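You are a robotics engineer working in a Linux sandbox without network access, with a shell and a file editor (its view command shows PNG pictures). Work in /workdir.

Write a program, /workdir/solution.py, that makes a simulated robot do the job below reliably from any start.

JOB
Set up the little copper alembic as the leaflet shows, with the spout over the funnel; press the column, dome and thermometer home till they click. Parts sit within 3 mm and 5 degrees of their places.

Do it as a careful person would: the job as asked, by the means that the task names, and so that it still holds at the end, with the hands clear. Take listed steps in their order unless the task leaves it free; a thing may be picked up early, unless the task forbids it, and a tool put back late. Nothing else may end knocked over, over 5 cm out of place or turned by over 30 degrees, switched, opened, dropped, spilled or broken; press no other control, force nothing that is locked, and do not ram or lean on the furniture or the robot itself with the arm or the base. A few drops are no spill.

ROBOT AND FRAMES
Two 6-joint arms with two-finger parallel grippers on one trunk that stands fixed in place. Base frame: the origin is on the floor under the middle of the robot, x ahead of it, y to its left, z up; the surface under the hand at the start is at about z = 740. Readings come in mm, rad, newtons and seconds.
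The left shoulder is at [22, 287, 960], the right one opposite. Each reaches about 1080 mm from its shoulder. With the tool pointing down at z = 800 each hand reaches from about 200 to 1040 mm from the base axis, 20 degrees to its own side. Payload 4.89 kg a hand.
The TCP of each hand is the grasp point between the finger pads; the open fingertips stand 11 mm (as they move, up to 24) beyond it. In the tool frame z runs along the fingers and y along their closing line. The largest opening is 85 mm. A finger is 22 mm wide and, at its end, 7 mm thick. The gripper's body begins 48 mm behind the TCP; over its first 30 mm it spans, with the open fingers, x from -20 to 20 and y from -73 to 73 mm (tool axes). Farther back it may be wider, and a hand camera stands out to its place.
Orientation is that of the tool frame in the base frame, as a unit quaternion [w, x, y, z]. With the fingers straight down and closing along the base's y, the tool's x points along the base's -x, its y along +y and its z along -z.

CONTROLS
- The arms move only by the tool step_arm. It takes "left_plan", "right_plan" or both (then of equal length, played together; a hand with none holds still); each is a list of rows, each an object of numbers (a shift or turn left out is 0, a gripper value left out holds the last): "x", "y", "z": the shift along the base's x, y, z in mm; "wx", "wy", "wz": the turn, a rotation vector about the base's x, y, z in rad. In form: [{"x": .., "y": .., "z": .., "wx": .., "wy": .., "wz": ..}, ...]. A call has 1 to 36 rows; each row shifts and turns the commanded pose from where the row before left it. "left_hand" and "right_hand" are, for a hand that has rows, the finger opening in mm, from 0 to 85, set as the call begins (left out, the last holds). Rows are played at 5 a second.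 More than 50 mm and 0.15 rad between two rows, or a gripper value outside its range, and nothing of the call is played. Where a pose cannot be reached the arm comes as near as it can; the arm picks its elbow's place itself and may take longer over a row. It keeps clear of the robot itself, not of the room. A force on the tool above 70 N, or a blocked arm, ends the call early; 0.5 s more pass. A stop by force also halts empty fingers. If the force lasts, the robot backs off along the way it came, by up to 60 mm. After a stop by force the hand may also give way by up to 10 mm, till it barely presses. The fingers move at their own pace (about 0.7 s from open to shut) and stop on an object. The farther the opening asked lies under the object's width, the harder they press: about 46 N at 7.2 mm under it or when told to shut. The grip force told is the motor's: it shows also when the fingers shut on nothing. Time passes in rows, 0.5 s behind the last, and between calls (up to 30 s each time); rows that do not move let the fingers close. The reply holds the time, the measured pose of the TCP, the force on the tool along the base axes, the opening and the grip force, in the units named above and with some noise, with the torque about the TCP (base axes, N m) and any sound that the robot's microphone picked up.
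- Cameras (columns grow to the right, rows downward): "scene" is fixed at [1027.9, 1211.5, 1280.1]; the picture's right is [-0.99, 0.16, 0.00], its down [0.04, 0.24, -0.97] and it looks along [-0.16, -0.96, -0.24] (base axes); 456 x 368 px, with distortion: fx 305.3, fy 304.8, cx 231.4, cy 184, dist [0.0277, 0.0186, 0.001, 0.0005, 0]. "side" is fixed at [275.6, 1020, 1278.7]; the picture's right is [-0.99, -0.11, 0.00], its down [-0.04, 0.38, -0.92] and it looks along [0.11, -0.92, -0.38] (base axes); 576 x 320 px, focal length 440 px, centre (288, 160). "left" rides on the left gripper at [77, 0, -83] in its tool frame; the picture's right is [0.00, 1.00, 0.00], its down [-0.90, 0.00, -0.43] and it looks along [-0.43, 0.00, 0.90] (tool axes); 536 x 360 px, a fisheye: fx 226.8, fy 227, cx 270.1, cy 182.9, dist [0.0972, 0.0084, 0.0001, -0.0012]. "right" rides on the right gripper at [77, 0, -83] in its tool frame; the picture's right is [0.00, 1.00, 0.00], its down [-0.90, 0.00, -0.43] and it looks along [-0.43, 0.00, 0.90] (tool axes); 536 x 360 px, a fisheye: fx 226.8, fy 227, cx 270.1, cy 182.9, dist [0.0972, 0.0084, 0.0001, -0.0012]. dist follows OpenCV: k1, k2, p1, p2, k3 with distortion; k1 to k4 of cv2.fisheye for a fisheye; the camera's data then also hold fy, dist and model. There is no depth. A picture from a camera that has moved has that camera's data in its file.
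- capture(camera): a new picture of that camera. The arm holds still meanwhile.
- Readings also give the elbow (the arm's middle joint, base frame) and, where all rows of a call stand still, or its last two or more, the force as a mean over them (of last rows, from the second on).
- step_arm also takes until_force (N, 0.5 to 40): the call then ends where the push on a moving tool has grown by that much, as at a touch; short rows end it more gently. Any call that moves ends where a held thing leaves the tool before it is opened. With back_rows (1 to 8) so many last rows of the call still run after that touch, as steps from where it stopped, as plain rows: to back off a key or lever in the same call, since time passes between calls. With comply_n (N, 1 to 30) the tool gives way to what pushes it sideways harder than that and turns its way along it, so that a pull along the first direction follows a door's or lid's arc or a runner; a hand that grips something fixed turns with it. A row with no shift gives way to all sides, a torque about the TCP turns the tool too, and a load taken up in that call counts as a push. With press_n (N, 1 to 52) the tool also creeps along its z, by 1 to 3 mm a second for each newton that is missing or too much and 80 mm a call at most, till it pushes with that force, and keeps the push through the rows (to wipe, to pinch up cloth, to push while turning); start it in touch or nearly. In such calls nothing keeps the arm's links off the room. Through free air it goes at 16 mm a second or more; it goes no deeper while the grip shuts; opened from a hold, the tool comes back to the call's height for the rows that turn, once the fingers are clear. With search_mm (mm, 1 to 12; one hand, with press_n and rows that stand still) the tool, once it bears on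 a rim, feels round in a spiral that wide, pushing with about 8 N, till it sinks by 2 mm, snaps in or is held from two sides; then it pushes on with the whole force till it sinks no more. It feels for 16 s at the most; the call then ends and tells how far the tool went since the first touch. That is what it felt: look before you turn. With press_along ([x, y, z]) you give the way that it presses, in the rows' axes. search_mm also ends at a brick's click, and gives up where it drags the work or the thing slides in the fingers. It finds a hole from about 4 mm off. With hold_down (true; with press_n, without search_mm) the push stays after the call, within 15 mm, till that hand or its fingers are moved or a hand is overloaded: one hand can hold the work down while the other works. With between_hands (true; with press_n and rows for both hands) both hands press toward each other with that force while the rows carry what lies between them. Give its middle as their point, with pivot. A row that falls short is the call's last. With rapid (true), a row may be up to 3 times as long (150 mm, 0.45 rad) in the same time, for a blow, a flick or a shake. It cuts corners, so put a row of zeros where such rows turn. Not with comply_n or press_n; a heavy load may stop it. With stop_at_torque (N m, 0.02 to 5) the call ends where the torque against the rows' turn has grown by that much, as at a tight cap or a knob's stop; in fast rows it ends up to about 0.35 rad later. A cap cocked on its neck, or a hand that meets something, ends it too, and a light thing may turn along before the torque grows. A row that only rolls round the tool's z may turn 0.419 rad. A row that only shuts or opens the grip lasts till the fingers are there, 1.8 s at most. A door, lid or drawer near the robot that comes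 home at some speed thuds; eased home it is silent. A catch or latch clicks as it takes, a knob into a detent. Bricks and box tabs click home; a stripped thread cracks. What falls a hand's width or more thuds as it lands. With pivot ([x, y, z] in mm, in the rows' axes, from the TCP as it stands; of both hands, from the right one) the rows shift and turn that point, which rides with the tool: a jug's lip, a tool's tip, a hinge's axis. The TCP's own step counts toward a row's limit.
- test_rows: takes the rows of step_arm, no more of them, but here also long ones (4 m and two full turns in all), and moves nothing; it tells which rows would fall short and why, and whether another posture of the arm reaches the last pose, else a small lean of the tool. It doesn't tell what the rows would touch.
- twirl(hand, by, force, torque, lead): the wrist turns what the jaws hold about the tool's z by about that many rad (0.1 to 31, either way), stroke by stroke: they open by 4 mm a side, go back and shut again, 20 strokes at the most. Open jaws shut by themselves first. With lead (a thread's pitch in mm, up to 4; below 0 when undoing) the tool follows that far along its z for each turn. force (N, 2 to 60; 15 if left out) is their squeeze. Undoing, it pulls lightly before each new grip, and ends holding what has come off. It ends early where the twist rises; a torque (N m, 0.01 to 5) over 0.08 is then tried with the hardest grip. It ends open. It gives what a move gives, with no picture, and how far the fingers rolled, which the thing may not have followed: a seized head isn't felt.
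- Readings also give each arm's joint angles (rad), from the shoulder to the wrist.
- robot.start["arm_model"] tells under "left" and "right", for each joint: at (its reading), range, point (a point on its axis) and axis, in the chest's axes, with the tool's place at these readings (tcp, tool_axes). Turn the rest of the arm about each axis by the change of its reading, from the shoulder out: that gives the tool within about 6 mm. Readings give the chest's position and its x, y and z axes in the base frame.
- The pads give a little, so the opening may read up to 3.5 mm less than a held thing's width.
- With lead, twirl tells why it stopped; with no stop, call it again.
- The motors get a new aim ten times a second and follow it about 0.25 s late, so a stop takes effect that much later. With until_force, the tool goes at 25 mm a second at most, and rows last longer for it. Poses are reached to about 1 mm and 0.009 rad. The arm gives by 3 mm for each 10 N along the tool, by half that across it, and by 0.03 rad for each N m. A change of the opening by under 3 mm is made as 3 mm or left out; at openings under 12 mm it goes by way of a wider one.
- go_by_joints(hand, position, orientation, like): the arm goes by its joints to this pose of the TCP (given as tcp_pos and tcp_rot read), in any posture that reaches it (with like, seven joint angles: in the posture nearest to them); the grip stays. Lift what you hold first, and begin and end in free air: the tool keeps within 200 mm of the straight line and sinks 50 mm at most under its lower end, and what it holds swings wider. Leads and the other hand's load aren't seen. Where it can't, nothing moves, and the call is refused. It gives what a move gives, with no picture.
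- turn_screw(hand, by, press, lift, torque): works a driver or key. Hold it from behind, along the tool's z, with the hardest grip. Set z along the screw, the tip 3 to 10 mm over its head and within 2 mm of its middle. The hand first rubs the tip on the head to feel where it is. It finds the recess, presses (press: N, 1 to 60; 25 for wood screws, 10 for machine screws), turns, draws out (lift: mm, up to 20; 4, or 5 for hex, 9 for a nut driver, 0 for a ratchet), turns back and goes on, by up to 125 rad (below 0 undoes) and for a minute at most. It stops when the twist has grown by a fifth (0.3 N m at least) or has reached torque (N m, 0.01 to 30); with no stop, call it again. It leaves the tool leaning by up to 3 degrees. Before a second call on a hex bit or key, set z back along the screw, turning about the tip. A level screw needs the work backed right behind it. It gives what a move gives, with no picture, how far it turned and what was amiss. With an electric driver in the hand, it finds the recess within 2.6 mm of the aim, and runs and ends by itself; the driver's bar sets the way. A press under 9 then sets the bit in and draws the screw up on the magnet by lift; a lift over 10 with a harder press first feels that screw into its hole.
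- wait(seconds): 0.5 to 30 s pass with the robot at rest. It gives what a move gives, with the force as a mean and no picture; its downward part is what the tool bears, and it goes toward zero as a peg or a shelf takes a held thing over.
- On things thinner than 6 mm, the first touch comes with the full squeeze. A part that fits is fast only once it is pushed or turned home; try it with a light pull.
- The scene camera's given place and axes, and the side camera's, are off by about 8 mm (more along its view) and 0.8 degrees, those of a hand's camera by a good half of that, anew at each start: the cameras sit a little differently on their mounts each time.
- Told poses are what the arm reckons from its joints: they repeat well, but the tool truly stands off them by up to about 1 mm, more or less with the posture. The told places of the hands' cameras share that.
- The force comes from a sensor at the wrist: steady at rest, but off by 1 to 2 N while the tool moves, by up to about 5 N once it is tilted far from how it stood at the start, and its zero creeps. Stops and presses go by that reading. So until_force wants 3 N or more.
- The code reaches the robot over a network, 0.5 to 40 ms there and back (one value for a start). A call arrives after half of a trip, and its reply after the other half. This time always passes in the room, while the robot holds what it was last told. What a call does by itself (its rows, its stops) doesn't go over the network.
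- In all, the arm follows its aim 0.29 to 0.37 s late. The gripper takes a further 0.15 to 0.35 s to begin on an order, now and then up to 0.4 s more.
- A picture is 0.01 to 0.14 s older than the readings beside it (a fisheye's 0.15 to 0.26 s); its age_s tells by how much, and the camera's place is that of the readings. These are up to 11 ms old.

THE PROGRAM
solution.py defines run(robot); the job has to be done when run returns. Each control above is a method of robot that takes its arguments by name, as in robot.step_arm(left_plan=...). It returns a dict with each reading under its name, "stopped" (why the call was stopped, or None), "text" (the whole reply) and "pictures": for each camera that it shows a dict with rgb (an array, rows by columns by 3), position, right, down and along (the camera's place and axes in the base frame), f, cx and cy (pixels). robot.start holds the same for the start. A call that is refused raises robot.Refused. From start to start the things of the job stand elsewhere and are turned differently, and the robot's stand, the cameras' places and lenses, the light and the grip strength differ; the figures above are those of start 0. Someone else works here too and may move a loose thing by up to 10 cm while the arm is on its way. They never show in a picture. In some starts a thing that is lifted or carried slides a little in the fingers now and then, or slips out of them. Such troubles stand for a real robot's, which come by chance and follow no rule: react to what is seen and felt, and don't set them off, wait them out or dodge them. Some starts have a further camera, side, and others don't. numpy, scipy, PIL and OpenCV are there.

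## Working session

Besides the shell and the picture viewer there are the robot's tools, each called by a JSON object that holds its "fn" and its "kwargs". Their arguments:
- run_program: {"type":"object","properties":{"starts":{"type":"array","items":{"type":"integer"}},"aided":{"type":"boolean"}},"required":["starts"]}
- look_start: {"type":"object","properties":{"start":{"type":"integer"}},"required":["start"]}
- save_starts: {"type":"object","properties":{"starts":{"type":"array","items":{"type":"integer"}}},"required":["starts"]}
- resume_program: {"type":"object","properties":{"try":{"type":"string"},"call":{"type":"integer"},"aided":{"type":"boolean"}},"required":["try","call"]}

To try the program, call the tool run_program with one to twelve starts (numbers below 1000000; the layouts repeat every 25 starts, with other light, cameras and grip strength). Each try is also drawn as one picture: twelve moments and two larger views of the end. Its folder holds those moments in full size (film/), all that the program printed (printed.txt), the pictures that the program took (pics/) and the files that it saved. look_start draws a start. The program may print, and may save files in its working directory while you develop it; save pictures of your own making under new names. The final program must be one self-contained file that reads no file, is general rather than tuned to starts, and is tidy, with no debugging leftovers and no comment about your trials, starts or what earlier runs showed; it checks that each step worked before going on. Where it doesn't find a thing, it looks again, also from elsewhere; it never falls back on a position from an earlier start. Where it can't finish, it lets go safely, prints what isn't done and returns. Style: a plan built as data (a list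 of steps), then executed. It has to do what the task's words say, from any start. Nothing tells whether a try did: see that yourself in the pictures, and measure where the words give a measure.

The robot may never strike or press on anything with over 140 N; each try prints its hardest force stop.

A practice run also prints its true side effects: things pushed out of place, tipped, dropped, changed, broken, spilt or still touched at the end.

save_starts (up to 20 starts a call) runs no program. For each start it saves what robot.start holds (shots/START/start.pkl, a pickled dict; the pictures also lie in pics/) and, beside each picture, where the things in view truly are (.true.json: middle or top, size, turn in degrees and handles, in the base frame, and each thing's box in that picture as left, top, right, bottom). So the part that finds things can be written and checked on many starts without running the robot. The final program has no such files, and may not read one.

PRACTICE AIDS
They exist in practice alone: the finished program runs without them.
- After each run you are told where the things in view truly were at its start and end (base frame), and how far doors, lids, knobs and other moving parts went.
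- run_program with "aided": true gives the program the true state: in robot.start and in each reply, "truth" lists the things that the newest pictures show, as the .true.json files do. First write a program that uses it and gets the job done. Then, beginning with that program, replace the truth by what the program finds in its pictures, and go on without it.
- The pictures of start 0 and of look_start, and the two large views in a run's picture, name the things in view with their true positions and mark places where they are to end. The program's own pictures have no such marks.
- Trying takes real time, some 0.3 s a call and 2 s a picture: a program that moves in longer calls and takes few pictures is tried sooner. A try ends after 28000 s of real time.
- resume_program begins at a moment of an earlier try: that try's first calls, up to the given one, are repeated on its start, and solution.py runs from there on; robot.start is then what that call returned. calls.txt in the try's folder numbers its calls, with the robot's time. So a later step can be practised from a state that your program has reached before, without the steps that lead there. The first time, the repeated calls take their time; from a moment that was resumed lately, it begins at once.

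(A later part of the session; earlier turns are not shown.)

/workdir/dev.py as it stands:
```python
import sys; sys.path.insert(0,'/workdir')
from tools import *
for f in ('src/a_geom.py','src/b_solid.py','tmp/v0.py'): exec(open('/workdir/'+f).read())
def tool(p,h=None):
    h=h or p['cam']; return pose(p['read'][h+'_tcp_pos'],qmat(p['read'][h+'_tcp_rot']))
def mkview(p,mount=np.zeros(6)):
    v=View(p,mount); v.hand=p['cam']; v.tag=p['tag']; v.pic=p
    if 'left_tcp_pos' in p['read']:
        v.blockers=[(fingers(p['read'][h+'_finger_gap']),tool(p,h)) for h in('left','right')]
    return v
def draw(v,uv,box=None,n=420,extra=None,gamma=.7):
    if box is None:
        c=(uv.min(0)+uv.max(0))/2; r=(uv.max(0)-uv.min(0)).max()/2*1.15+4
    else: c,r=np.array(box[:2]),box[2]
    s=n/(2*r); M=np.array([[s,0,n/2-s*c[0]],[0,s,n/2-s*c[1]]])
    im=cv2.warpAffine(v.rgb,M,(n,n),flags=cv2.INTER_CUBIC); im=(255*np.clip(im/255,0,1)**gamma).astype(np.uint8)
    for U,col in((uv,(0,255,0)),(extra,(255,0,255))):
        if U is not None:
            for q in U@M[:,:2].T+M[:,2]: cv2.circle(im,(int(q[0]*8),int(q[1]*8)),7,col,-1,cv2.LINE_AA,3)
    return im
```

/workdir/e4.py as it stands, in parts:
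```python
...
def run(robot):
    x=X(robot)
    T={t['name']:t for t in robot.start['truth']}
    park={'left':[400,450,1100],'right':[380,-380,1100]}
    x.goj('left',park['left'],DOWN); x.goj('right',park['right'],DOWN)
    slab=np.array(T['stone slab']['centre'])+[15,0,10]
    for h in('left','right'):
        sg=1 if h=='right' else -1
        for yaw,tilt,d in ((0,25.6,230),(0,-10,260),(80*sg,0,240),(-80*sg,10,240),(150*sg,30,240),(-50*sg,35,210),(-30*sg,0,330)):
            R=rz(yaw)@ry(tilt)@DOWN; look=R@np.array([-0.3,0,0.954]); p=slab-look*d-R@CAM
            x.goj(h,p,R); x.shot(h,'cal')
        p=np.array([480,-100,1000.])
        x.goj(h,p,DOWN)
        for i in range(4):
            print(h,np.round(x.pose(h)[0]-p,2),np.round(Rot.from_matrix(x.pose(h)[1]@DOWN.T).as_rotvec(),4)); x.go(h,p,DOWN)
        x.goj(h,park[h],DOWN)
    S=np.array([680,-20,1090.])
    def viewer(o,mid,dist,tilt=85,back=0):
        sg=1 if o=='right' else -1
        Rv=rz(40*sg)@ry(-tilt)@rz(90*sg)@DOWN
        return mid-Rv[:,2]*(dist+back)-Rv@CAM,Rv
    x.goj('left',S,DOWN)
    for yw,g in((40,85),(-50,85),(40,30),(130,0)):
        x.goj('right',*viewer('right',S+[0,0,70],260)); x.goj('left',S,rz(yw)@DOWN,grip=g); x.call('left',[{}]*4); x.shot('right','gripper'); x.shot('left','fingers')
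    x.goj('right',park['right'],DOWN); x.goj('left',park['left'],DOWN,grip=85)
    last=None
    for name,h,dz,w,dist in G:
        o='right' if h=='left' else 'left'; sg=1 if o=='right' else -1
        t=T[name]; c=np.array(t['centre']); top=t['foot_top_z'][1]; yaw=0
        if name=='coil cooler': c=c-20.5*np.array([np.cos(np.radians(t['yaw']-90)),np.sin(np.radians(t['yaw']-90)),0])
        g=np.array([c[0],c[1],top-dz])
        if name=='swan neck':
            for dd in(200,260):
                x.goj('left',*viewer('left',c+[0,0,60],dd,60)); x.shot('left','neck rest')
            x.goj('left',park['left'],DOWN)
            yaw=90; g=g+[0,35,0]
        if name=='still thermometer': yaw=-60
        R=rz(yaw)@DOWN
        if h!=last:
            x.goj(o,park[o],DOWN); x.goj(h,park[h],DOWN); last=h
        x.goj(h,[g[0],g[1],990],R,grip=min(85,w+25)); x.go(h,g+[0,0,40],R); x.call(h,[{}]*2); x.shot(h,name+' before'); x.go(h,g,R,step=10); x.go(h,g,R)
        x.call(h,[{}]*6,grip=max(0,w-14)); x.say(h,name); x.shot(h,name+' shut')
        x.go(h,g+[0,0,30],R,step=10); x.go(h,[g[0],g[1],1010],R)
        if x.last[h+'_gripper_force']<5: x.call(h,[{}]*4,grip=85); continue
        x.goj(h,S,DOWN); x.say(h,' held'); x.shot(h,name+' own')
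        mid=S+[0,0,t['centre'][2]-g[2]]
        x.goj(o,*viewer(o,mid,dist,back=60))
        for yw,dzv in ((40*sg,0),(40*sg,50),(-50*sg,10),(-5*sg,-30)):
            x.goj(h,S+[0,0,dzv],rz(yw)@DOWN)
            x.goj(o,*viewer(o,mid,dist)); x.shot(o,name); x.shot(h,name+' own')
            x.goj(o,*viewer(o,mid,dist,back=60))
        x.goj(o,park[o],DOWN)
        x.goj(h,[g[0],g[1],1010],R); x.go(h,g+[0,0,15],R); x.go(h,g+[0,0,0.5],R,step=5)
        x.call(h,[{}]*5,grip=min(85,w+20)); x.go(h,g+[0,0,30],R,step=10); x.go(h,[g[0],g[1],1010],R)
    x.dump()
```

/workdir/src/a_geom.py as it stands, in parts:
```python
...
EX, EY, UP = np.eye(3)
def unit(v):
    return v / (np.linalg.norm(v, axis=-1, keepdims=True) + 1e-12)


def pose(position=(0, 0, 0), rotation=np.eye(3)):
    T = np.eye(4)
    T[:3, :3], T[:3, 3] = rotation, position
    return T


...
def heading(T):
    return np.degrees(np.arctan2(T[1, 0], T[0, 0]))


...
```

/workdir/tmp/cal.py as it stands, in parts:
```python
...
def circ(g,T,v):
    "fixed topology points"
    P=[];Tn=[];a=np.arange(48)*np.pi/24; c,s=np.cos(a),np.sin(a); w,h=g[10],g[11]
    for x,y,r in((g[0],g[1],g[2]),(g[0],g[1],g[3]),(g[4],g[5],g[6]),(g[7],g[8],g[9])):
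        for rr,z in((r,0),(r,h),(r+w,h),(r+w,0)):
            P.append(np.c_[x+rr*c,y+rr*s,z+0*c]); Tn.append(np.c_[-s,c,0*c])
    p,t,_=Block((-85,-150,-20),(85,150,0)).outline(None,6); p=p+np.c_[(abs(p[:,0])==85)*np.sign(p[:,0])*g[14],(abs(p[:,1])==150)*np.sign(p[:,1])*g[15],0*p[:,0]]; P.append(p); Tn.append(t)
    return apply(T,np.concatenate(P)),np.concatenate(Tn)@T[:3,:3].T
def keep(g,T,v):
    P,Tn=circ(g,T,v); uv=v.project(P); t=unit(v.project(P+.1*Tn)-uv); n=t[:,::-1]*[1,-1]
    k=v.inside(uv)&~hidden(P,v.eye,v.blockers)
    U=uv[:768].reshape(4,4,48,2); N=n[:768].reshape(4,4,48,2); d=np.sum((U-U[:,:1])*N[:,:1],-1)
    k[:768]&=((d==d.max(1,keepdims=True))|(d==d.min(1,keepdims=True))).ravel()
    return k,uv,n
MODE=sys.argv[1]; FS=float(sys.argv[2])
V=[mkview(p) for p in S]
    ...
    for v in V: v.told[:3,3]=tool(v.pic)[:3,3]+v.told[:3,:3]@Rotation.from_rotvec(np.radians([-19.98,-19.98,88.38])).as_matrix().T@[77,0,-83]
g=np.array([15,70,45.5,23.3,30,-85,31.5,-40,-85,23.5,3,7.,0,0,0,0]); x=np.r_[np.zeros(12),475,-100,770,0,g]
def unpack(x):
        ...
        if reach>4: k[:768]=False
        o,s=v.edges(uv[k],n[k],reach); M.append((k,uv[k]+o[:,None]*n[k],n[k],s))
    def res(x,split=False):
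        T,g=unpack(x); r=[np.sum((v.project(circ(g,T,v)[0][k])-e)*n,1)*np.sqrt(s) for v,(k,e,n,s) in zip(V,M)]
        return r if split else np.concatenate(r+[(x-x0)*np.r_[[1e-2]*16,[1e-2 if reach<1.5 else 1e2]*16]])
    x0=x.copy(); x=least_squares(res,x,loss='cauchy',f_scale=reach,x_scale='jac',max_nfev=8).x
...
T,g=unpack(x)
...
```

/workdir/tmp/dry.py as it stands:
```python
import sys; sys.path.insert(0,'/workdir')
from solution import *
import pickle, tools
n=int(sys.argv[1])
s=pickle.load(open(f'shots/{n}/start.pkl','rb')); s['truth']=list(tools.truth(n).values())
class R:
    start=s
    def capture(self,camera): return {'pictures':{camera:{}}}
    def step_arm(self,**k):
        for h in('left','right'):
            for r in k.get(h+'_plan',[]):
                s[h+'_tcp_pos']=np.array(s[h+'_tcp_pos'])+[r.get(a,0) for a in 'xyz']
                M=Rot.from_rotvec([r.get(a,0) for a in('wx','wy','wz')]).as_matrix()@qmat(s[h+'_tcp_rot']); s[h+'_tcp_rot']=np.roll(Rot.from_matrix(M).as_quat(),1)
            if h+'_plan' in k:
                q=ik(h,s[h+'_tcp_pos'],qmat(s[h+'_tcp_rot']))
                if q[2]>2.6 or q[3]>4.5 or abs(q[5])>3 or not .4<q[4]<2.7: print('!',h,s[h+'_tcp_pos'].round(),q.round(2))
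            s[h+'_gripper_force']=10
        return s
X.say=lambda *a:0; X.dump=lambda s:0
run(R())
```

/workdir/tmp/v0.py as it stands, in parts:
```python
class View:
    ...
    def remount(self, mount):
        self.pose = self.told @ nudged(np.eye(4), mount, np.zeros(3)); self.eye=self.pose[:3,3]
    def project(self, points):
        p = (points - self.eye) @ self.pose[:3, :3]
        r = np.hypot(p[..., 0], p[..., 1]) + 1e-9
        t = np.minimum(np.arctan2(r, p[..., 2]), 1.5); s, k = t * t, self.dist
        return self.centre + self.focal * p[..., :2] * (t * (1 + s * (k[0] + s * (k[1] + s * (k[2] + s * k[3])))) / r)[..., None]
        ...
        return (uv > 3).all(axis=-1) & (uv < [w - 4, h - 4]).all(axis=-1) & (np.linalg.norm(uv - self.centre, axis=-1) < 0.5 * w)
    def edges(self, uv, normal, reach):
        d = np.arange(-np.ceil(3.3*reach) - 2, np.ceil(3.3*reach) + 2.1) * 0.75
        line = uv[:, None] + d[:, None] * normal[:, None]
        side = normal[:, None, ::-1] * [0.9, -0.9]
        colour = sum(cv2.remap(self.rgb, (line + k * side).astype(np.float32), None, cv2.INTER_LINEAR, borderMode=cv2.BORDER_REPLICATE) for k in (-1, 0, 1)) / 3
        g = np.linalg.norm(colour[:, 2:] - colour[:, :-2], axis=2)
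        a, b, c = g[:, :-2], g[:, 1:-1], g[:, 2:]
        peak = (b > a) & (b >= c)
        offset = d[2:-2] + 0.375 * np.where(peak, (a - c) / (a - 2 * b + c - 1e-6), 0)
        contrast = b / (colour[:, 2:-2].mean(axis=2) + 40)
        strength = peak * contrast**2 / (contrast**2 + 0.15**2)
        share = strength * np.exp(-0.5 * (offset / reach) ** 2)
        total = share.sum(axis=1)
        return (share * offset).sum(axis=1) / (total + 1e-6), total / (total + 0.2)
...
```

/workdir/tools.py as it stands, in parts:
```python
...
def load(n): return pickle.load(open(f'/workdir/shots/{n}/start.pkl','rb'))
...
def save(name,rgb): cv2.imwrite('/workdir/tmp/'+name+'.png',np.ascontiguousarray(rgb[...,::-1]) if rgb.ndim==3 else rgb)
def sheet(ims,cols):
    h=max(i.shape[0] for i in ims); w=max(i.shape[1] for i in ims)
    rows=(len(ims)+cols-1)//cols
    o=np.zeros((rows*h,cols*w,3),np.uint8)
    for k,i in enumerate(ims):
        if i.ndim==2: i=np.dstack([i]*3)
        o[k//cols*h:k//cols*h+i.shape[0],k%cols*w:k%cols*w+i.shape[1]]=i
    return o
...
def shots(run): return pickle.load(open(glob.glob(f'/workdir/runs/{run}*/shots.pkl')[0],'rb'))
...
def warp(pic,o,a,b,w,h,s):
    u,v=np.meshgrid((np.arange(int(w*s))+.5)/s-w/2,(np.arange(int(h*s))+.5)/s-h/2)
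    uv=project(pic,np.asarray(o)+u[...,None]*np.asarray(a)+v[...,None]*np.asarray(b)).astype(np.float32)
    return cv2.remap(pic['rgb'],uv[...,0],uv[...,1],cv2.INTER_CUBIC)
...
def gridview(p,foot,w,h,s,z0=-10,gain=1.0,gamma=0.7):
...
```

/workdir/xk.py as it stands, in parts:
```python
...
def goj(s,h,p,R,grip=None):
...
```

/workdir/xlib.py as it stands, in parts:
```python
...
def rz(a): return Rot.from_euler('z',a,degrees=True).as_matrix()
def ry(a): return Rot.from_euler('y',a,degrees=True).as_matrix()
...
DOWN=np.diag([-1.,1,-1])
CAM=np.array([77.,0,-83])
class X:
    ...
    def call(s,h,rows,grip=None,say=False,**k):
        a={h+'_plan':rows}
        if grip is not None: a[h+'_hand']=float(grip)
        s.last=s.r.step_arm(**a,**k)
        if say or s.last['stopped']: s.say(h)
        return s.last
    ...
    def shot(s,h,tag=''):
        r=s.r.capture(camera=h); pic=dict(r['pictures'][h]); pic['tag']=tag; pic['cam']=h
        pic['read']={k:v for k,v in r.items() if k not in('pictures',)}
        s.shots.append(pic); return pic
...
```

View /workdir/tmp/a.png

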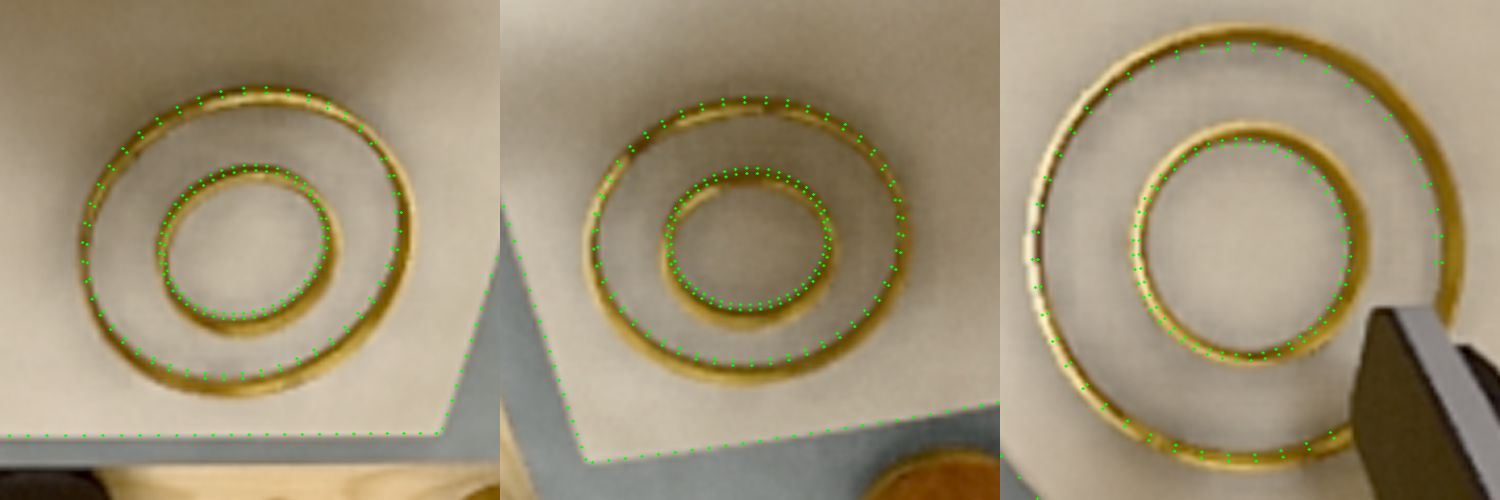

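```bash
cd /workdir; rm -f tmp/a.png; python3 - <<'E'
s=open('tmp/v0.py').read()
s=s.replace("def edges(self, uv, normal, reach):","def edges(self, uv, normal, reach, warm=False):")
s=s.replace("        share = strength *","""        if warm:
            w = (colour[..., 0] - colour[..., 2]) / (colour[..., 0] + colour[..., 2] + 10)
            strength = strength * (w[:, :-4] - w[:, 4:] > 0.02)
        share = strength *""")
open('tmp/v0.py','w').write(s)
s=open('tmp/cal.py').read()
s=s.replace("((r,0),(r,h),(r+w,h),(r+w,0))","((r,0),(r+g[16],h),(r+w+g[17],h),(r+w,0))").replace("3,7.,0,0,0,0])","3,8.,0,0,0,0,0,0])").replace("[1e-2 if reach<1.5 else 1e2]*16","[1e-2 if reach<2.5 else 1e2]*18")
s=s.replace("    return k,uv,n\n","    n[:768]*=np.where(d==d.max(1,keepdims=True),1,-1).reshape(-1,1); n[768:]*=np.sign(np.sum(n[768:]*(v.project(P[768:]+.01*(P[768:]-T[:3,3]))-uv[768:]),1))[:,None]\n    return k,uv,n\n").replace("n[k],reach)","n[k],reach,True)")
open('tmp/cal.py','w').write(s)
E
python3 tmp/cal.py tcp 1 | head -3; python3 tmp/cal.py tcp 0 | cut -c1-140 | sed 's/\] \[[^]]*\]$/]/'
```

```text
[ 0.18 -0.03 -1.69] [-0.32  0.34  0.38] [ -1.7   -1.54 -10.07] [ 0.06 -0.2   0.51] [474.63 -99.8  771.61  -0.47]
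[ 14.97  69.39  44.37  22.53  29.98 -84.61  30.45 -39.44 -84.43  22.5    2.94   7.4    0.61   0.4   -1.74  -2.5    0.25  -0.9 ]
[0.18 0.2  0.21 0.18 0.34 0.55 0.24 0.18 0.16 0.29 0.19 0.36 0.27 0.14]
[ 0.13  0.07 -1.7 ] [-0.33  0.35  0.39] [-1.73 -1.53 -9.54] [ 0.03 -0.2   0.51]
[ 15.04  69.68  44.49  22.55  30.11 -84.97  30.52 -39.59 -84.81  22.51   3.06   7.49  -0.    -0.    -1.43  -1.91   0.46  -1.02]
[0.18 0.19 0.22 0.18 0.38 0.54 0.25 0.18 0.17 0.26 0.19 0.36 0.27 0.15]
left [ 0.1  -0.19 -0.18] 0.17 [ 0.13 -0.18  0.04]
left [ 0.01 -0.22  0.19] 0.17 [ 0.14 -0.13  0.19]
left [-0.18 -0.34 -0.26] 0.14 [ 0.05 -0.15  0.14]
left [-0.09 -0.14 -0.07] 0.13 [ 0.06 -0.2  -0.12]
left [-0.36 -0.38 -0.08] 0.22 [ 0.12 -0.05 -0.02]
left [-0.66 -0.09  0.54] 0.18 [ 0.19 -0.31 -0.02]
left [-0.38 -0.05 -0.32] 0.19 [ 0.17 -0.09  0.09]
right [0.37 0.16 0.17] 0.14 [ 0.08 -0.26  0.03]
right [-0.17  0.18  0.14] 0.13 [-0.01  0.02 -0.02]
right [0.41 0.11 0.05] 0.18 [ 0.13 -0.11 -0.08]
right [ 0.17  0.16 -0.08] 0.17 [ 0.22 -0.27  0.2 ]
right [0.39 0.61 0.18] 0.15 [ 0.09 -0.21 -0.04]
right [0.2  0.25 0.21] 0.21 [ 0.12 -0.1   0.02]
right [-0.22  0.14  0.4 ] 0.13 [0.24 0.01 0.19]
```

View /workdir/tmp/a.png

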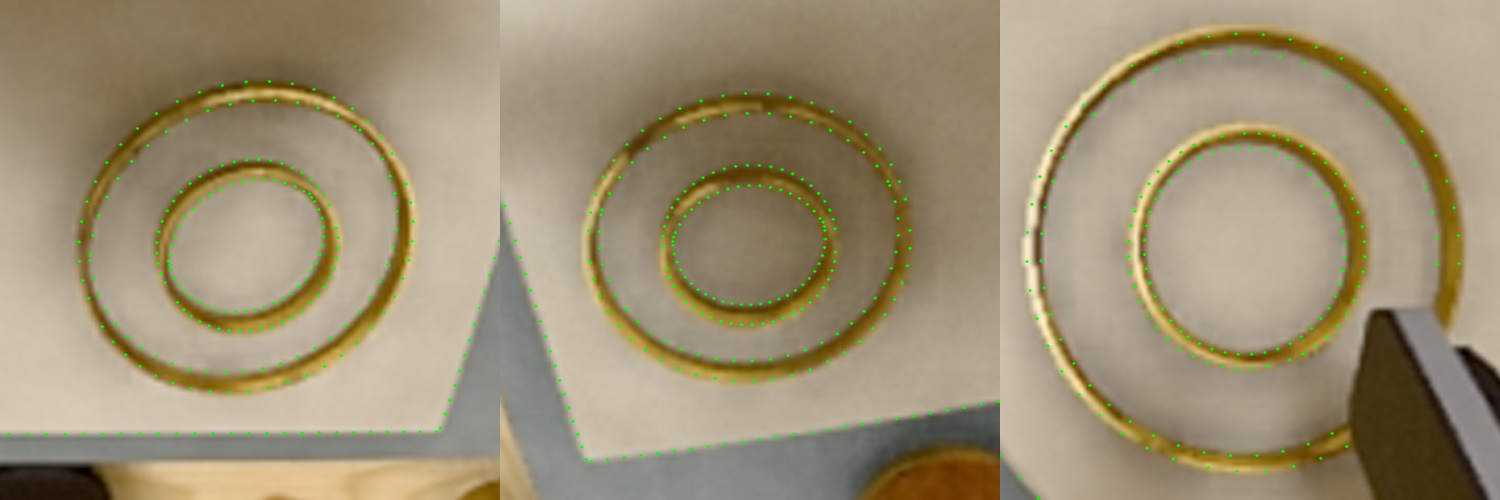

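```bash
cd /workdir; rm -f tmp/a.png
cat >> dev.py <<'E'
RC=Rotation.from_rotvec(np.radians([-19.98,-19.98,88.38])).as_matrix()
def views006():
    x=pickle.load(open('/workdir/tmp/cal006tcp.pkl','rb')); V=[]
    for p in shots('006'):
        v=mkview(p); v.told[:3,3]=tool(p)[:3,3]+v.told[:3,:3]@RC.T@[77,0,-83]; v.remount(x[:6] if v.hand=='left' else x[6:12]); V.append(v)
    return V
def aspic(v): return dict(v.pic,position=v.eye,right=v.pose[:3,0],down=v.pose[:3,1],along=v.pose[:3,2])
E
python3 -c "
from dev import *
V=views006()
G={'spirit burner':(22,60,60),'herb sieve':(44,70,60),'still column':(49,90,80),'onion dome':(97,110,110),'cooler stand':(106,90,130),'coil cooler':(71.5,160,120),'little flask':(40,60,80),'little funnel':(54,60,60)}
ims=[]
for k,(dz,w,h) in G.items():
    L=[v for v in V if v.tag==k]
    v=L[1 if k in('still column','onion dome') else 0]
    f=tool(v.pic,'left' if v.hand=='right' else 'right')[:3,3]-[0,0,dz]
    s=450/max(w,h); ims.append(gridview(aspic(v),f,w,h,s,z0=-10)); print(k,s,(v.eye-f).round())
save('a',sheet(ims,4))
"
```

```text
spirit burner 7.5 [-94. -86.  36.]
herb sieve 6.428571428571429 [-94. -86.  31.]
still column 5.0 [-109.  -99.   -8.]
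onion dome 4.090909090909091 [-117. -105.   10.]
cooler stand 3.4615384615384617 [-124. -111.   70.]
coil cooler 2.8125 [-124.  104.   56.]
little flask 5.625 [-102.   84.   43.]
little funnel 7.5 [-85.  71.  36.]
```

View /workdir/tmp/a.png

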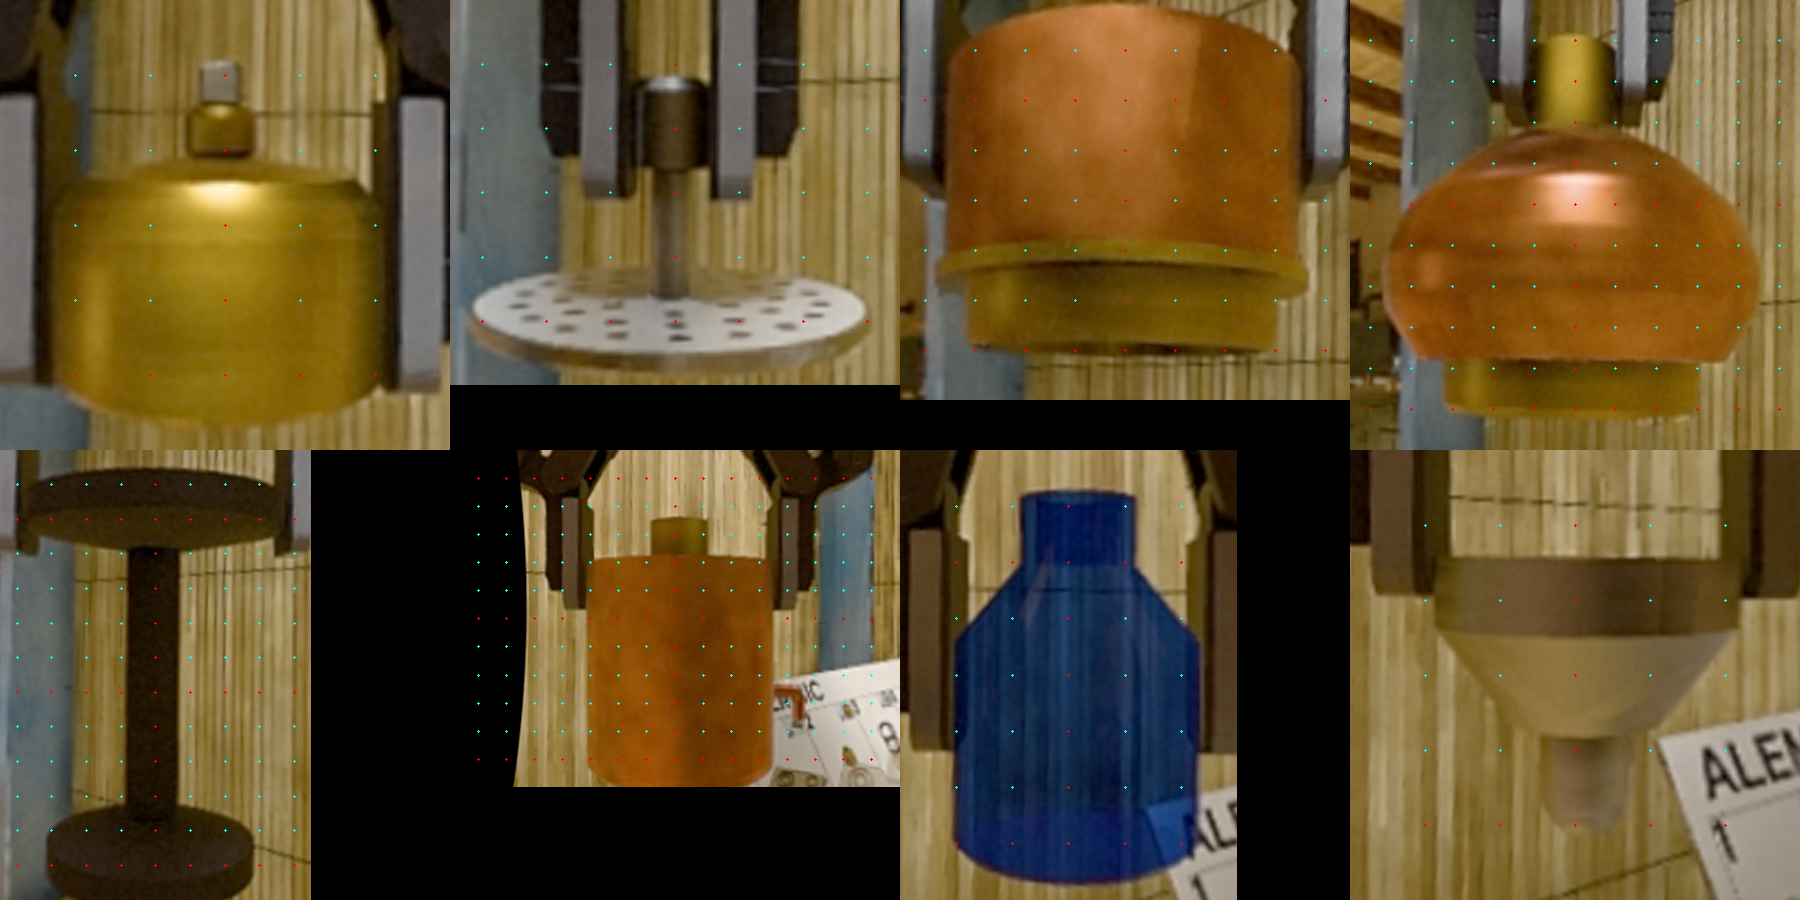

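```bash
cd /workdir; rm -f tmp/a.png; cat >> dev.py <<'E'
def planeview(v,o,a,w,h,s,gamma=.7):
    "vertical plane through o (bottom middle) along a"
    o=np.array(o,float); im=warp(aspic(v),o+[0,0,h/2-10],a,[0,0,-1.],w,h,s); im=(255*(im/255.)**gamma).astype(np.uint8)
    for x in range(-int(w/2)//10*10+10,int(w/2),10):
        for z in range(0,h-10,10): cv2.circle(im,(int((x+w/2)*s),int((h-10-z)*s)),1,(0,255,255) if x%50 and z%50 else (255,0,0),-1)
    return im
E
python3 -c "
from dev import *
V=views006(); ims=[]
L=[v for v in V if v.tag=='swan neck']
v=L[2]; T=tool(v.pic,'right'); print(T.round(2),v.eye)
ims.append(planeview(v,T[:3,3]-[0,0,133]+35*T[:3,0],T[:3,0],210,160,3.6))
v=V[114]; print(v.eye); ims.append(planeview(v,[305,-178,750],[0,-1,0],210,160,3.6))
L=[v for v in V if v.tag=='coil cooler']
for v in L[2:4]:
    T=tool(v.pic,'right'); a=rz(39-90+heading(T)+180)@EX; print(a,unit(v.eye-T[:3,3]))
    ims.append(planeview(v,T[:3,3]-[0,0,71.5],a,170,110,4.4))
save('a',sheet(ims,2))
"
```

```text
[[-6.4000e-01 -7.6000e-01 -0.0000e+00  6.8060e+02]
 [-7.6000e-01  6.4000e-01  0.0000e+00 -2.0100e+01]
 [ 0.0000e+00  0.0000e+00 -1.0000e+00  1.1002e+03]
 [ 0.0000e+00  0.0000e+00  0.0000e+00  1.0000e+00]] [ 526.47959375  109.46923591 1044.15961883]
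[ 348.64129222 -229.06012056 1123.99927578]
[ 0.99978021 -0.02096516  0.        ] [-0.75435689  0.63923049 -0.14943247]
[ 0.69808168 -0.71601813  0.        ] [-0.75653525  0.64705144  0.09475676]
```

View /workdir/tmp/a.png

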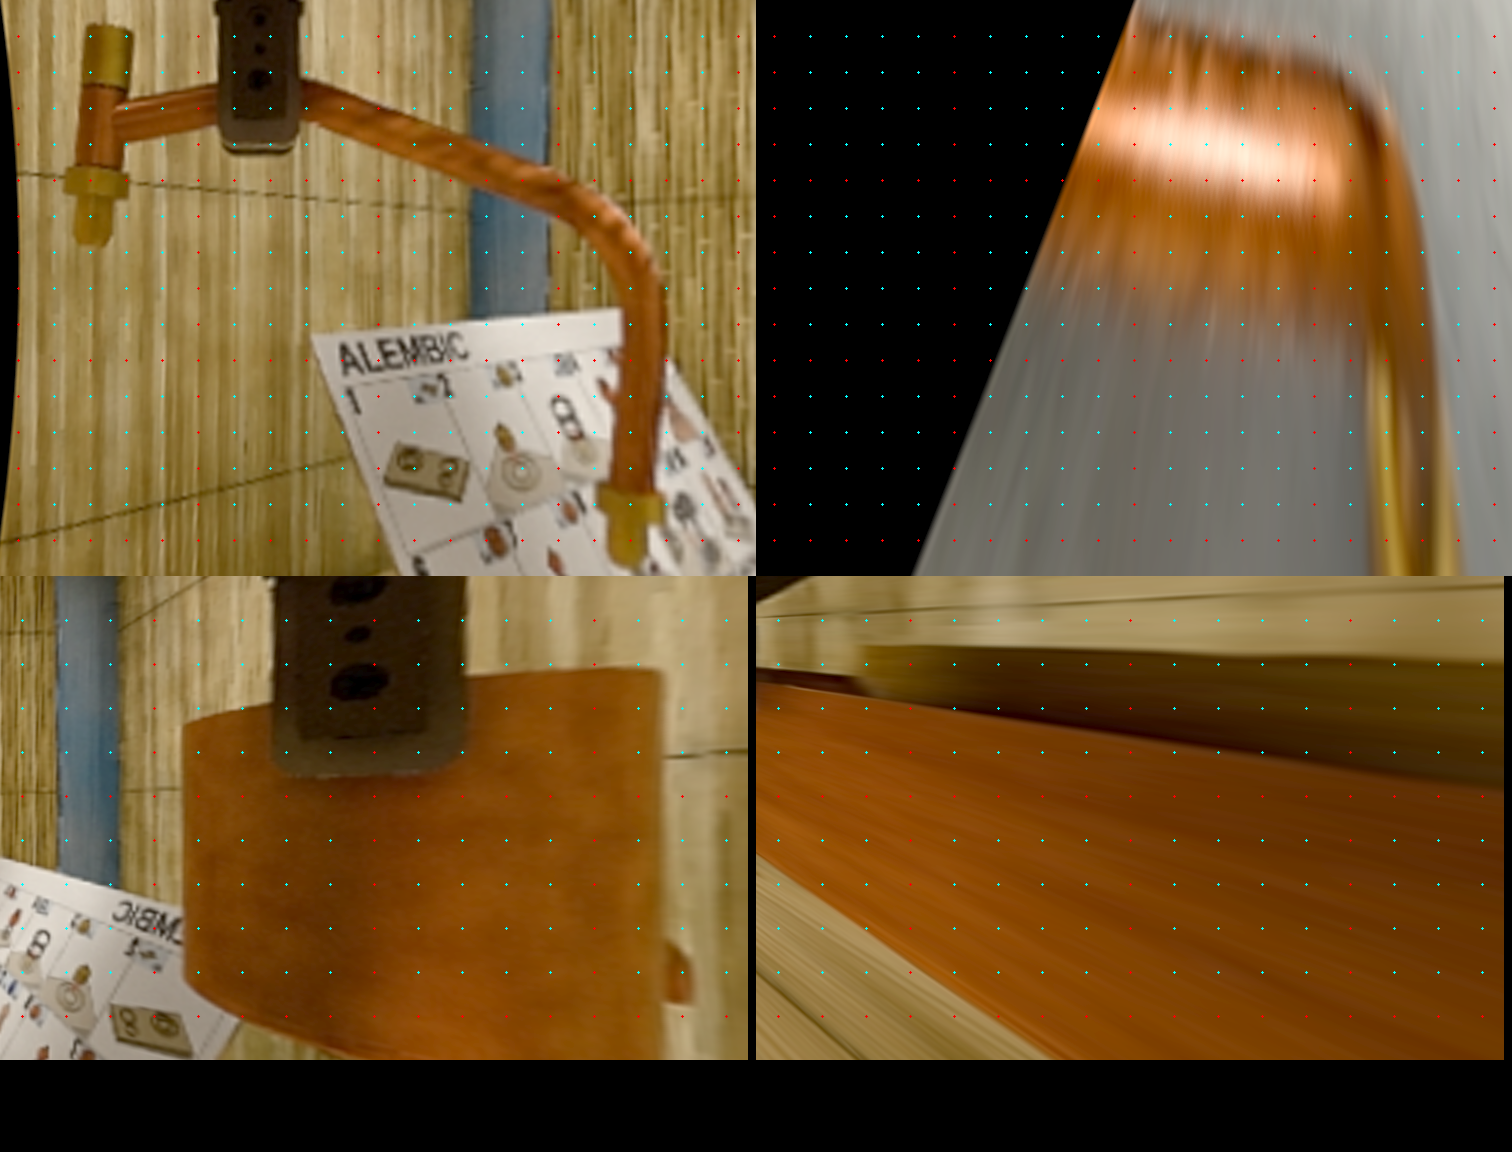

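```bash
cd /workdir; python3 - <<'E'
s=open('e4.py').read()
a=s.index('G=['); b=s.index('def run')
s=s[:a]+"G=[('iron trivet','left',0,9,170),('still pot','left',4,72,170),('still thermometer','right',-14,32,100)]\n"+s[b:]
a=s.index("        for yaw,tilt,d in"); b=s.index("        x.goj(h,park[h],DOWN)\n    S=")
s=s[:a]+"""        for yaw,tilt,d,dx,dy in ((0,25.6,230,0,0),(0,-10,260,0,0),(80*sg,0,240,0,0),(-80*sg,10,240,0,0),(150*sg,20,240,0,0),(0,10,220,0,130),(0,10,220,0,-130)):
            R=rz(yaw)@ry(tilt)@DOWN; look=R@np.array([-0.3,0,0.954]); p=slab+[dx,dy,0]-look*d-R@CAM
            x.goj(h,p,R); x.shot(h,'cal')
        if h=='right':
            for yaw,tilt in((-70,-20),(-40,-25),(-100,-10),(0,-25)):
                R=rz(yaw)@ry(tilt)@DOWN; p=np.array([500,-385,780])-R[:,2]*190-R@CAM
                x.goj(h,p,R); x.shot(h,'cooler')
            x.goj(h,[450,-250,1000],DOWN)
            p=np.array([450,-250,1000.])
            for i in range(14):
                x.call(h,[{'x':.2,'z':-.2}]); print('fine',np.round(x.pose(h)[0]-p,1))
            for i in range(8):
                x.call(h,[{'x':-.3,'z':.3},{},{}]); print('back',np.round(x.pose(h)[0]-p,1))
"""+s[b:]
a=s.index("    x.goj('left',S,DOWN)\n"); b=s.index("    last=None")
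s=s[:a]+s[b:]
s=s.replace("        if name=='still thermometer': yaw=-60\n","        if name=='iron trivet': g=g+[0,-41.5,0]\n")
s=s.replace("        x.goj(o,*viewer(o,mid,dist,back=60))\n        for yw,dzv in ((40*sg,0),(40*sg,50),(-50*sg,10),(-5*sg,-30)):\n","        x.goj(o,*viewer(o,mid,dist,back=60))\n        for yw,dzv in ((40*sg,0),(40*sg,40),(30*sg,-50)):\n            if name=='iron trivet': mid=S+[0,0,-31]+rz(yw)@[0,41.5,0]\n")
open('e5.py','w').write(s)
E
cat xlib.py xk.py e5.py > solution.py; python3 tmp/dry.py 0 | grep -E '!|Err' | uniq | head
```

```text
! right [ 334. -273.  833.] [ 0.05 -0.16  2.62  2.46  1.57  0.05]
! right [ 334. -273.  793.] [0.05 0.01 2.66 2.67 1.57 0.05]
! right [ 334. -273.  823.] [ 0.05 -0.12  2.63  2.51  1.57  0.05]
! right [ 334. -273.  808.] [ 0.05 -0.06  2.65  2.59  1.57  0.05]
! right [ 334. -273.  794.] [0.05 0.01 2.66 2.67 1.57 0.05]
! right [ 334. -273.  823.] [ 0.05 -0.12  2.63  2.51  1.57  0.05]
```

{"fn": "run_program", "kwargs": {"starts": [25], "aided": true}}

```text
start 25: the program ran to its end; ended at 259 s after 172 calls; force stops 2, the hardest at 84 N; side effects: none; picture: runs/007_start25/film.png
truly, at the start (base frame, mm): spirit burner middle [664.0, 76.0, 761.0], turned 149.0 degrees; iron trivet middle [391.0, 320.0, 781.0], turned 126.0 degrees; still pot middle [612.0, 206.0, 795.0], turned -87.0 degrees; herb sieve middle [352.0, 41.0, 769.0], turned 8.0 degrees; cooler stand middle [580.0, -275.0, 803.0], turned -90.0 degrees; coil cooler middle [522.0, -378.0, 792.0], turned -112.0 degrees; little flask middle [411.0, -444.0, 781.0], turned -123.0 degrees; little funnel middle [436.0, -274.0, 768.0], turned 117.0 degrees; swan neck middle [355.0, -128.0, 819.0], turned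 -90.0 degrees; still column middle [485.0, 165.0, 776.0], turned -90.0 degrees; onion dome middle [365.0, 157.0, 793.0], turned -90.0 degrees; still thermometer middle [334.0, -273.0, 764.0], turned -46.0 degrees; stone slab middle [525.0, -50.0, 764.0], turned -90.0 degrees; alembic leaflet middle [819.0, -212.0, 873.0], turned -96.0 degrees; little blue t-shirt middle [786.0, 333.0, 775.0], its own corners (two of the hem, then the upper outer ends) [[711.0, 334.0, 742.0], [777.0, 340.0, 741.0], [839.0, 241.0, 741.0], [728.0, 415.0, 741.0]], the middle of its top edge [876.0, 310.0, 742.0], 21% lying open; alembic work board middle [470.0, -50.0, 790.0], turned -90.0 degrees
truly, at the end (base frame, mm): spirit burner middle [664.0, 76.0, 761.0], turned 149.0 degrees; iron trivet middle [392.0, 321.0, 781.0], turned 124.0 degrees; still pot middle [613.0, 206.0, 795.0], turned -87.0 degrees; herb sieve middle [352.0, 41.0, 769.0], turned 7.0 degrees; cooler stand middle [580.0, -275.0, 803.0], turned -90.0 degrees; coil cooler middle [522.0, -378.0, 792.0], turned -113.0 degrees; little flask middle [411.0, -444.0, 781.0], turned -123.0 degrees; little funnel middle [436.0, -274.0, 768.0], turned 117.0 degrees; swan neck middle [355.0, -128.0, 819.0], turned -90.0 degrees; still column middle [485.0, 165.0, 776.0], turned -90.0 degrees; onion dome middle [365.0, 157.0, 793.0], turned -90.0 degrees; still thermometer middle [335.0, -273.0, 764.0], turned -46.0 degrees; stone slab middle [525.0, -50.0, 764.0], turned -90.0 degrees; alembic work board middle [470.0, -50.0, 790.0], turned -90.0 degrees; alembic leaflet middle [819.0, -212.0, 873.0], turned -96.0 degrees
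ine [ 0.5 -0.7 -0.3]
fine [ 0.5 -0.7 -0.3]
fine [ 0.7  0.  -1.2]
fine [ 0.8  0.  -1.2]
fine [ 1.7 -0.1 -1.2]
fine [ 1.7 -0.1 -1.2]
fine [ 1.7 -0.1 -1.2]
fine [ 1.6  0.2 -2.4]
fine [ 1.7  0.1 -2.3]
fine [ 3.  -0.2 -2.2]
fine [ 2.9 -0.2 -2.2]
fine [ 2.9 -0.2 -2.2]
back [ 2.9 -0.2 -2.2]
back [ 2.9 -0.2 -2.2]
back [ 1.8  0.1 -2.4]
back [ 1.7  0.1 -1.1]
back [ 1.7  0.1 -1.2]
back [ 0.9  0.4 -1.2]
back [ 0.8  0.4 -1.1]
back [ 0.8 -0.7 -0.1]
iron trivet left t 119.8 p [390.8, 278.1, 812.3] F [-0.2, -1.0, -0.6] T [0.04, -0.09, -0.03] gap 6.5 42.4 stop None {}
 held left t 125.8 p [680.1, -20.3, 1090.5] F [-0.4, -0.2, -2.2] T [-0.06, -0.08, 0.0] gap 6.5 41.8 stop None {}
still pot left t 169.9 p [611.7, 206.2, 836.0] F [0.0, 1.1, 1.0] T [-0.02, -0.01, 0.01] gap 71.5 43.1 stop None {}
 held left t 175.0 p [680.2, -19.8, 1089.5] F [-0.2, -0.4, -3.1] T [0.04, -0.03, 0.0] gap 71.5 42.7 stop None {}
still thermometer right t 221.9 p [333.9, -273.2, 793.1] F [-0.2, -0.6, 0.4] T [0.07, 0.03, 0.01] gap 31.9 42.9 stop None {}
 held right t 228.3 p [680.0, -19.3, 1090.1] F [-0.1, -0.5, -0.2] T [0.07, -0.02, -0.01] gap 31.9 42.8 stop None {}
 left t 248.3 p [621.5, 29.5, 1058.7] F [-3.0, -7.5, -3.3] T [0.37, -0.05, 0.06] gap 84.8 0.0 stop stopped in row 5 (right hand): the force on the tool passed its limit at 84 N (the readings are from after the stop) (hand on the other arm); the commanded pose is now the measured one {}
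SHORT left [ 400.  450. 1100.] [ 621.5   29.5 1058.7] [-0.49 -0.43  2.01  1.58  1.57 -0.49] 
chest axes: [[1.0, -0.0004, 0.0], [0.0004, 1.0, 0.0004], [0.0, -0.0004, 1.0]]
stops so far: 1, the hardest at 84 N
stopped in row 5 (right hand): the force on the tool passed its limit at 84 N (the readings are from after the stop) (hand on the other arm); the commanded pose is now the measured one
 right t 249.4 p [673.0, -43.6, 1038.4] F [1.6, -1.3, 3.0] T [0.37, 0.42, 0.12] gap 31.9 42.6 stop stopped in row 4 (left hand): the force on the tool passed its limit at 83 N (the readings are from after the stop) (hand on the other arm); the commanded pose is now the measured one {}
SHORT right [ 334. -273. 1010.] [ 673.   -43.6 1038.4] [ 0.05 -0.5   2.28  1.78  1.57  0.05]  axes: [[1.0, -0.0015, -0.0027], [0.0015, 1.0, -0.0009], [0.0027, 0.0009, 1.0]]
stops so far: 2, the hardest at 84 N
stopped in row 4 (left hand): the force on the tool passed its limit at 83 N (the readings are from after the stop) (hand on the other arm); the commanded pose is now the measured one
```

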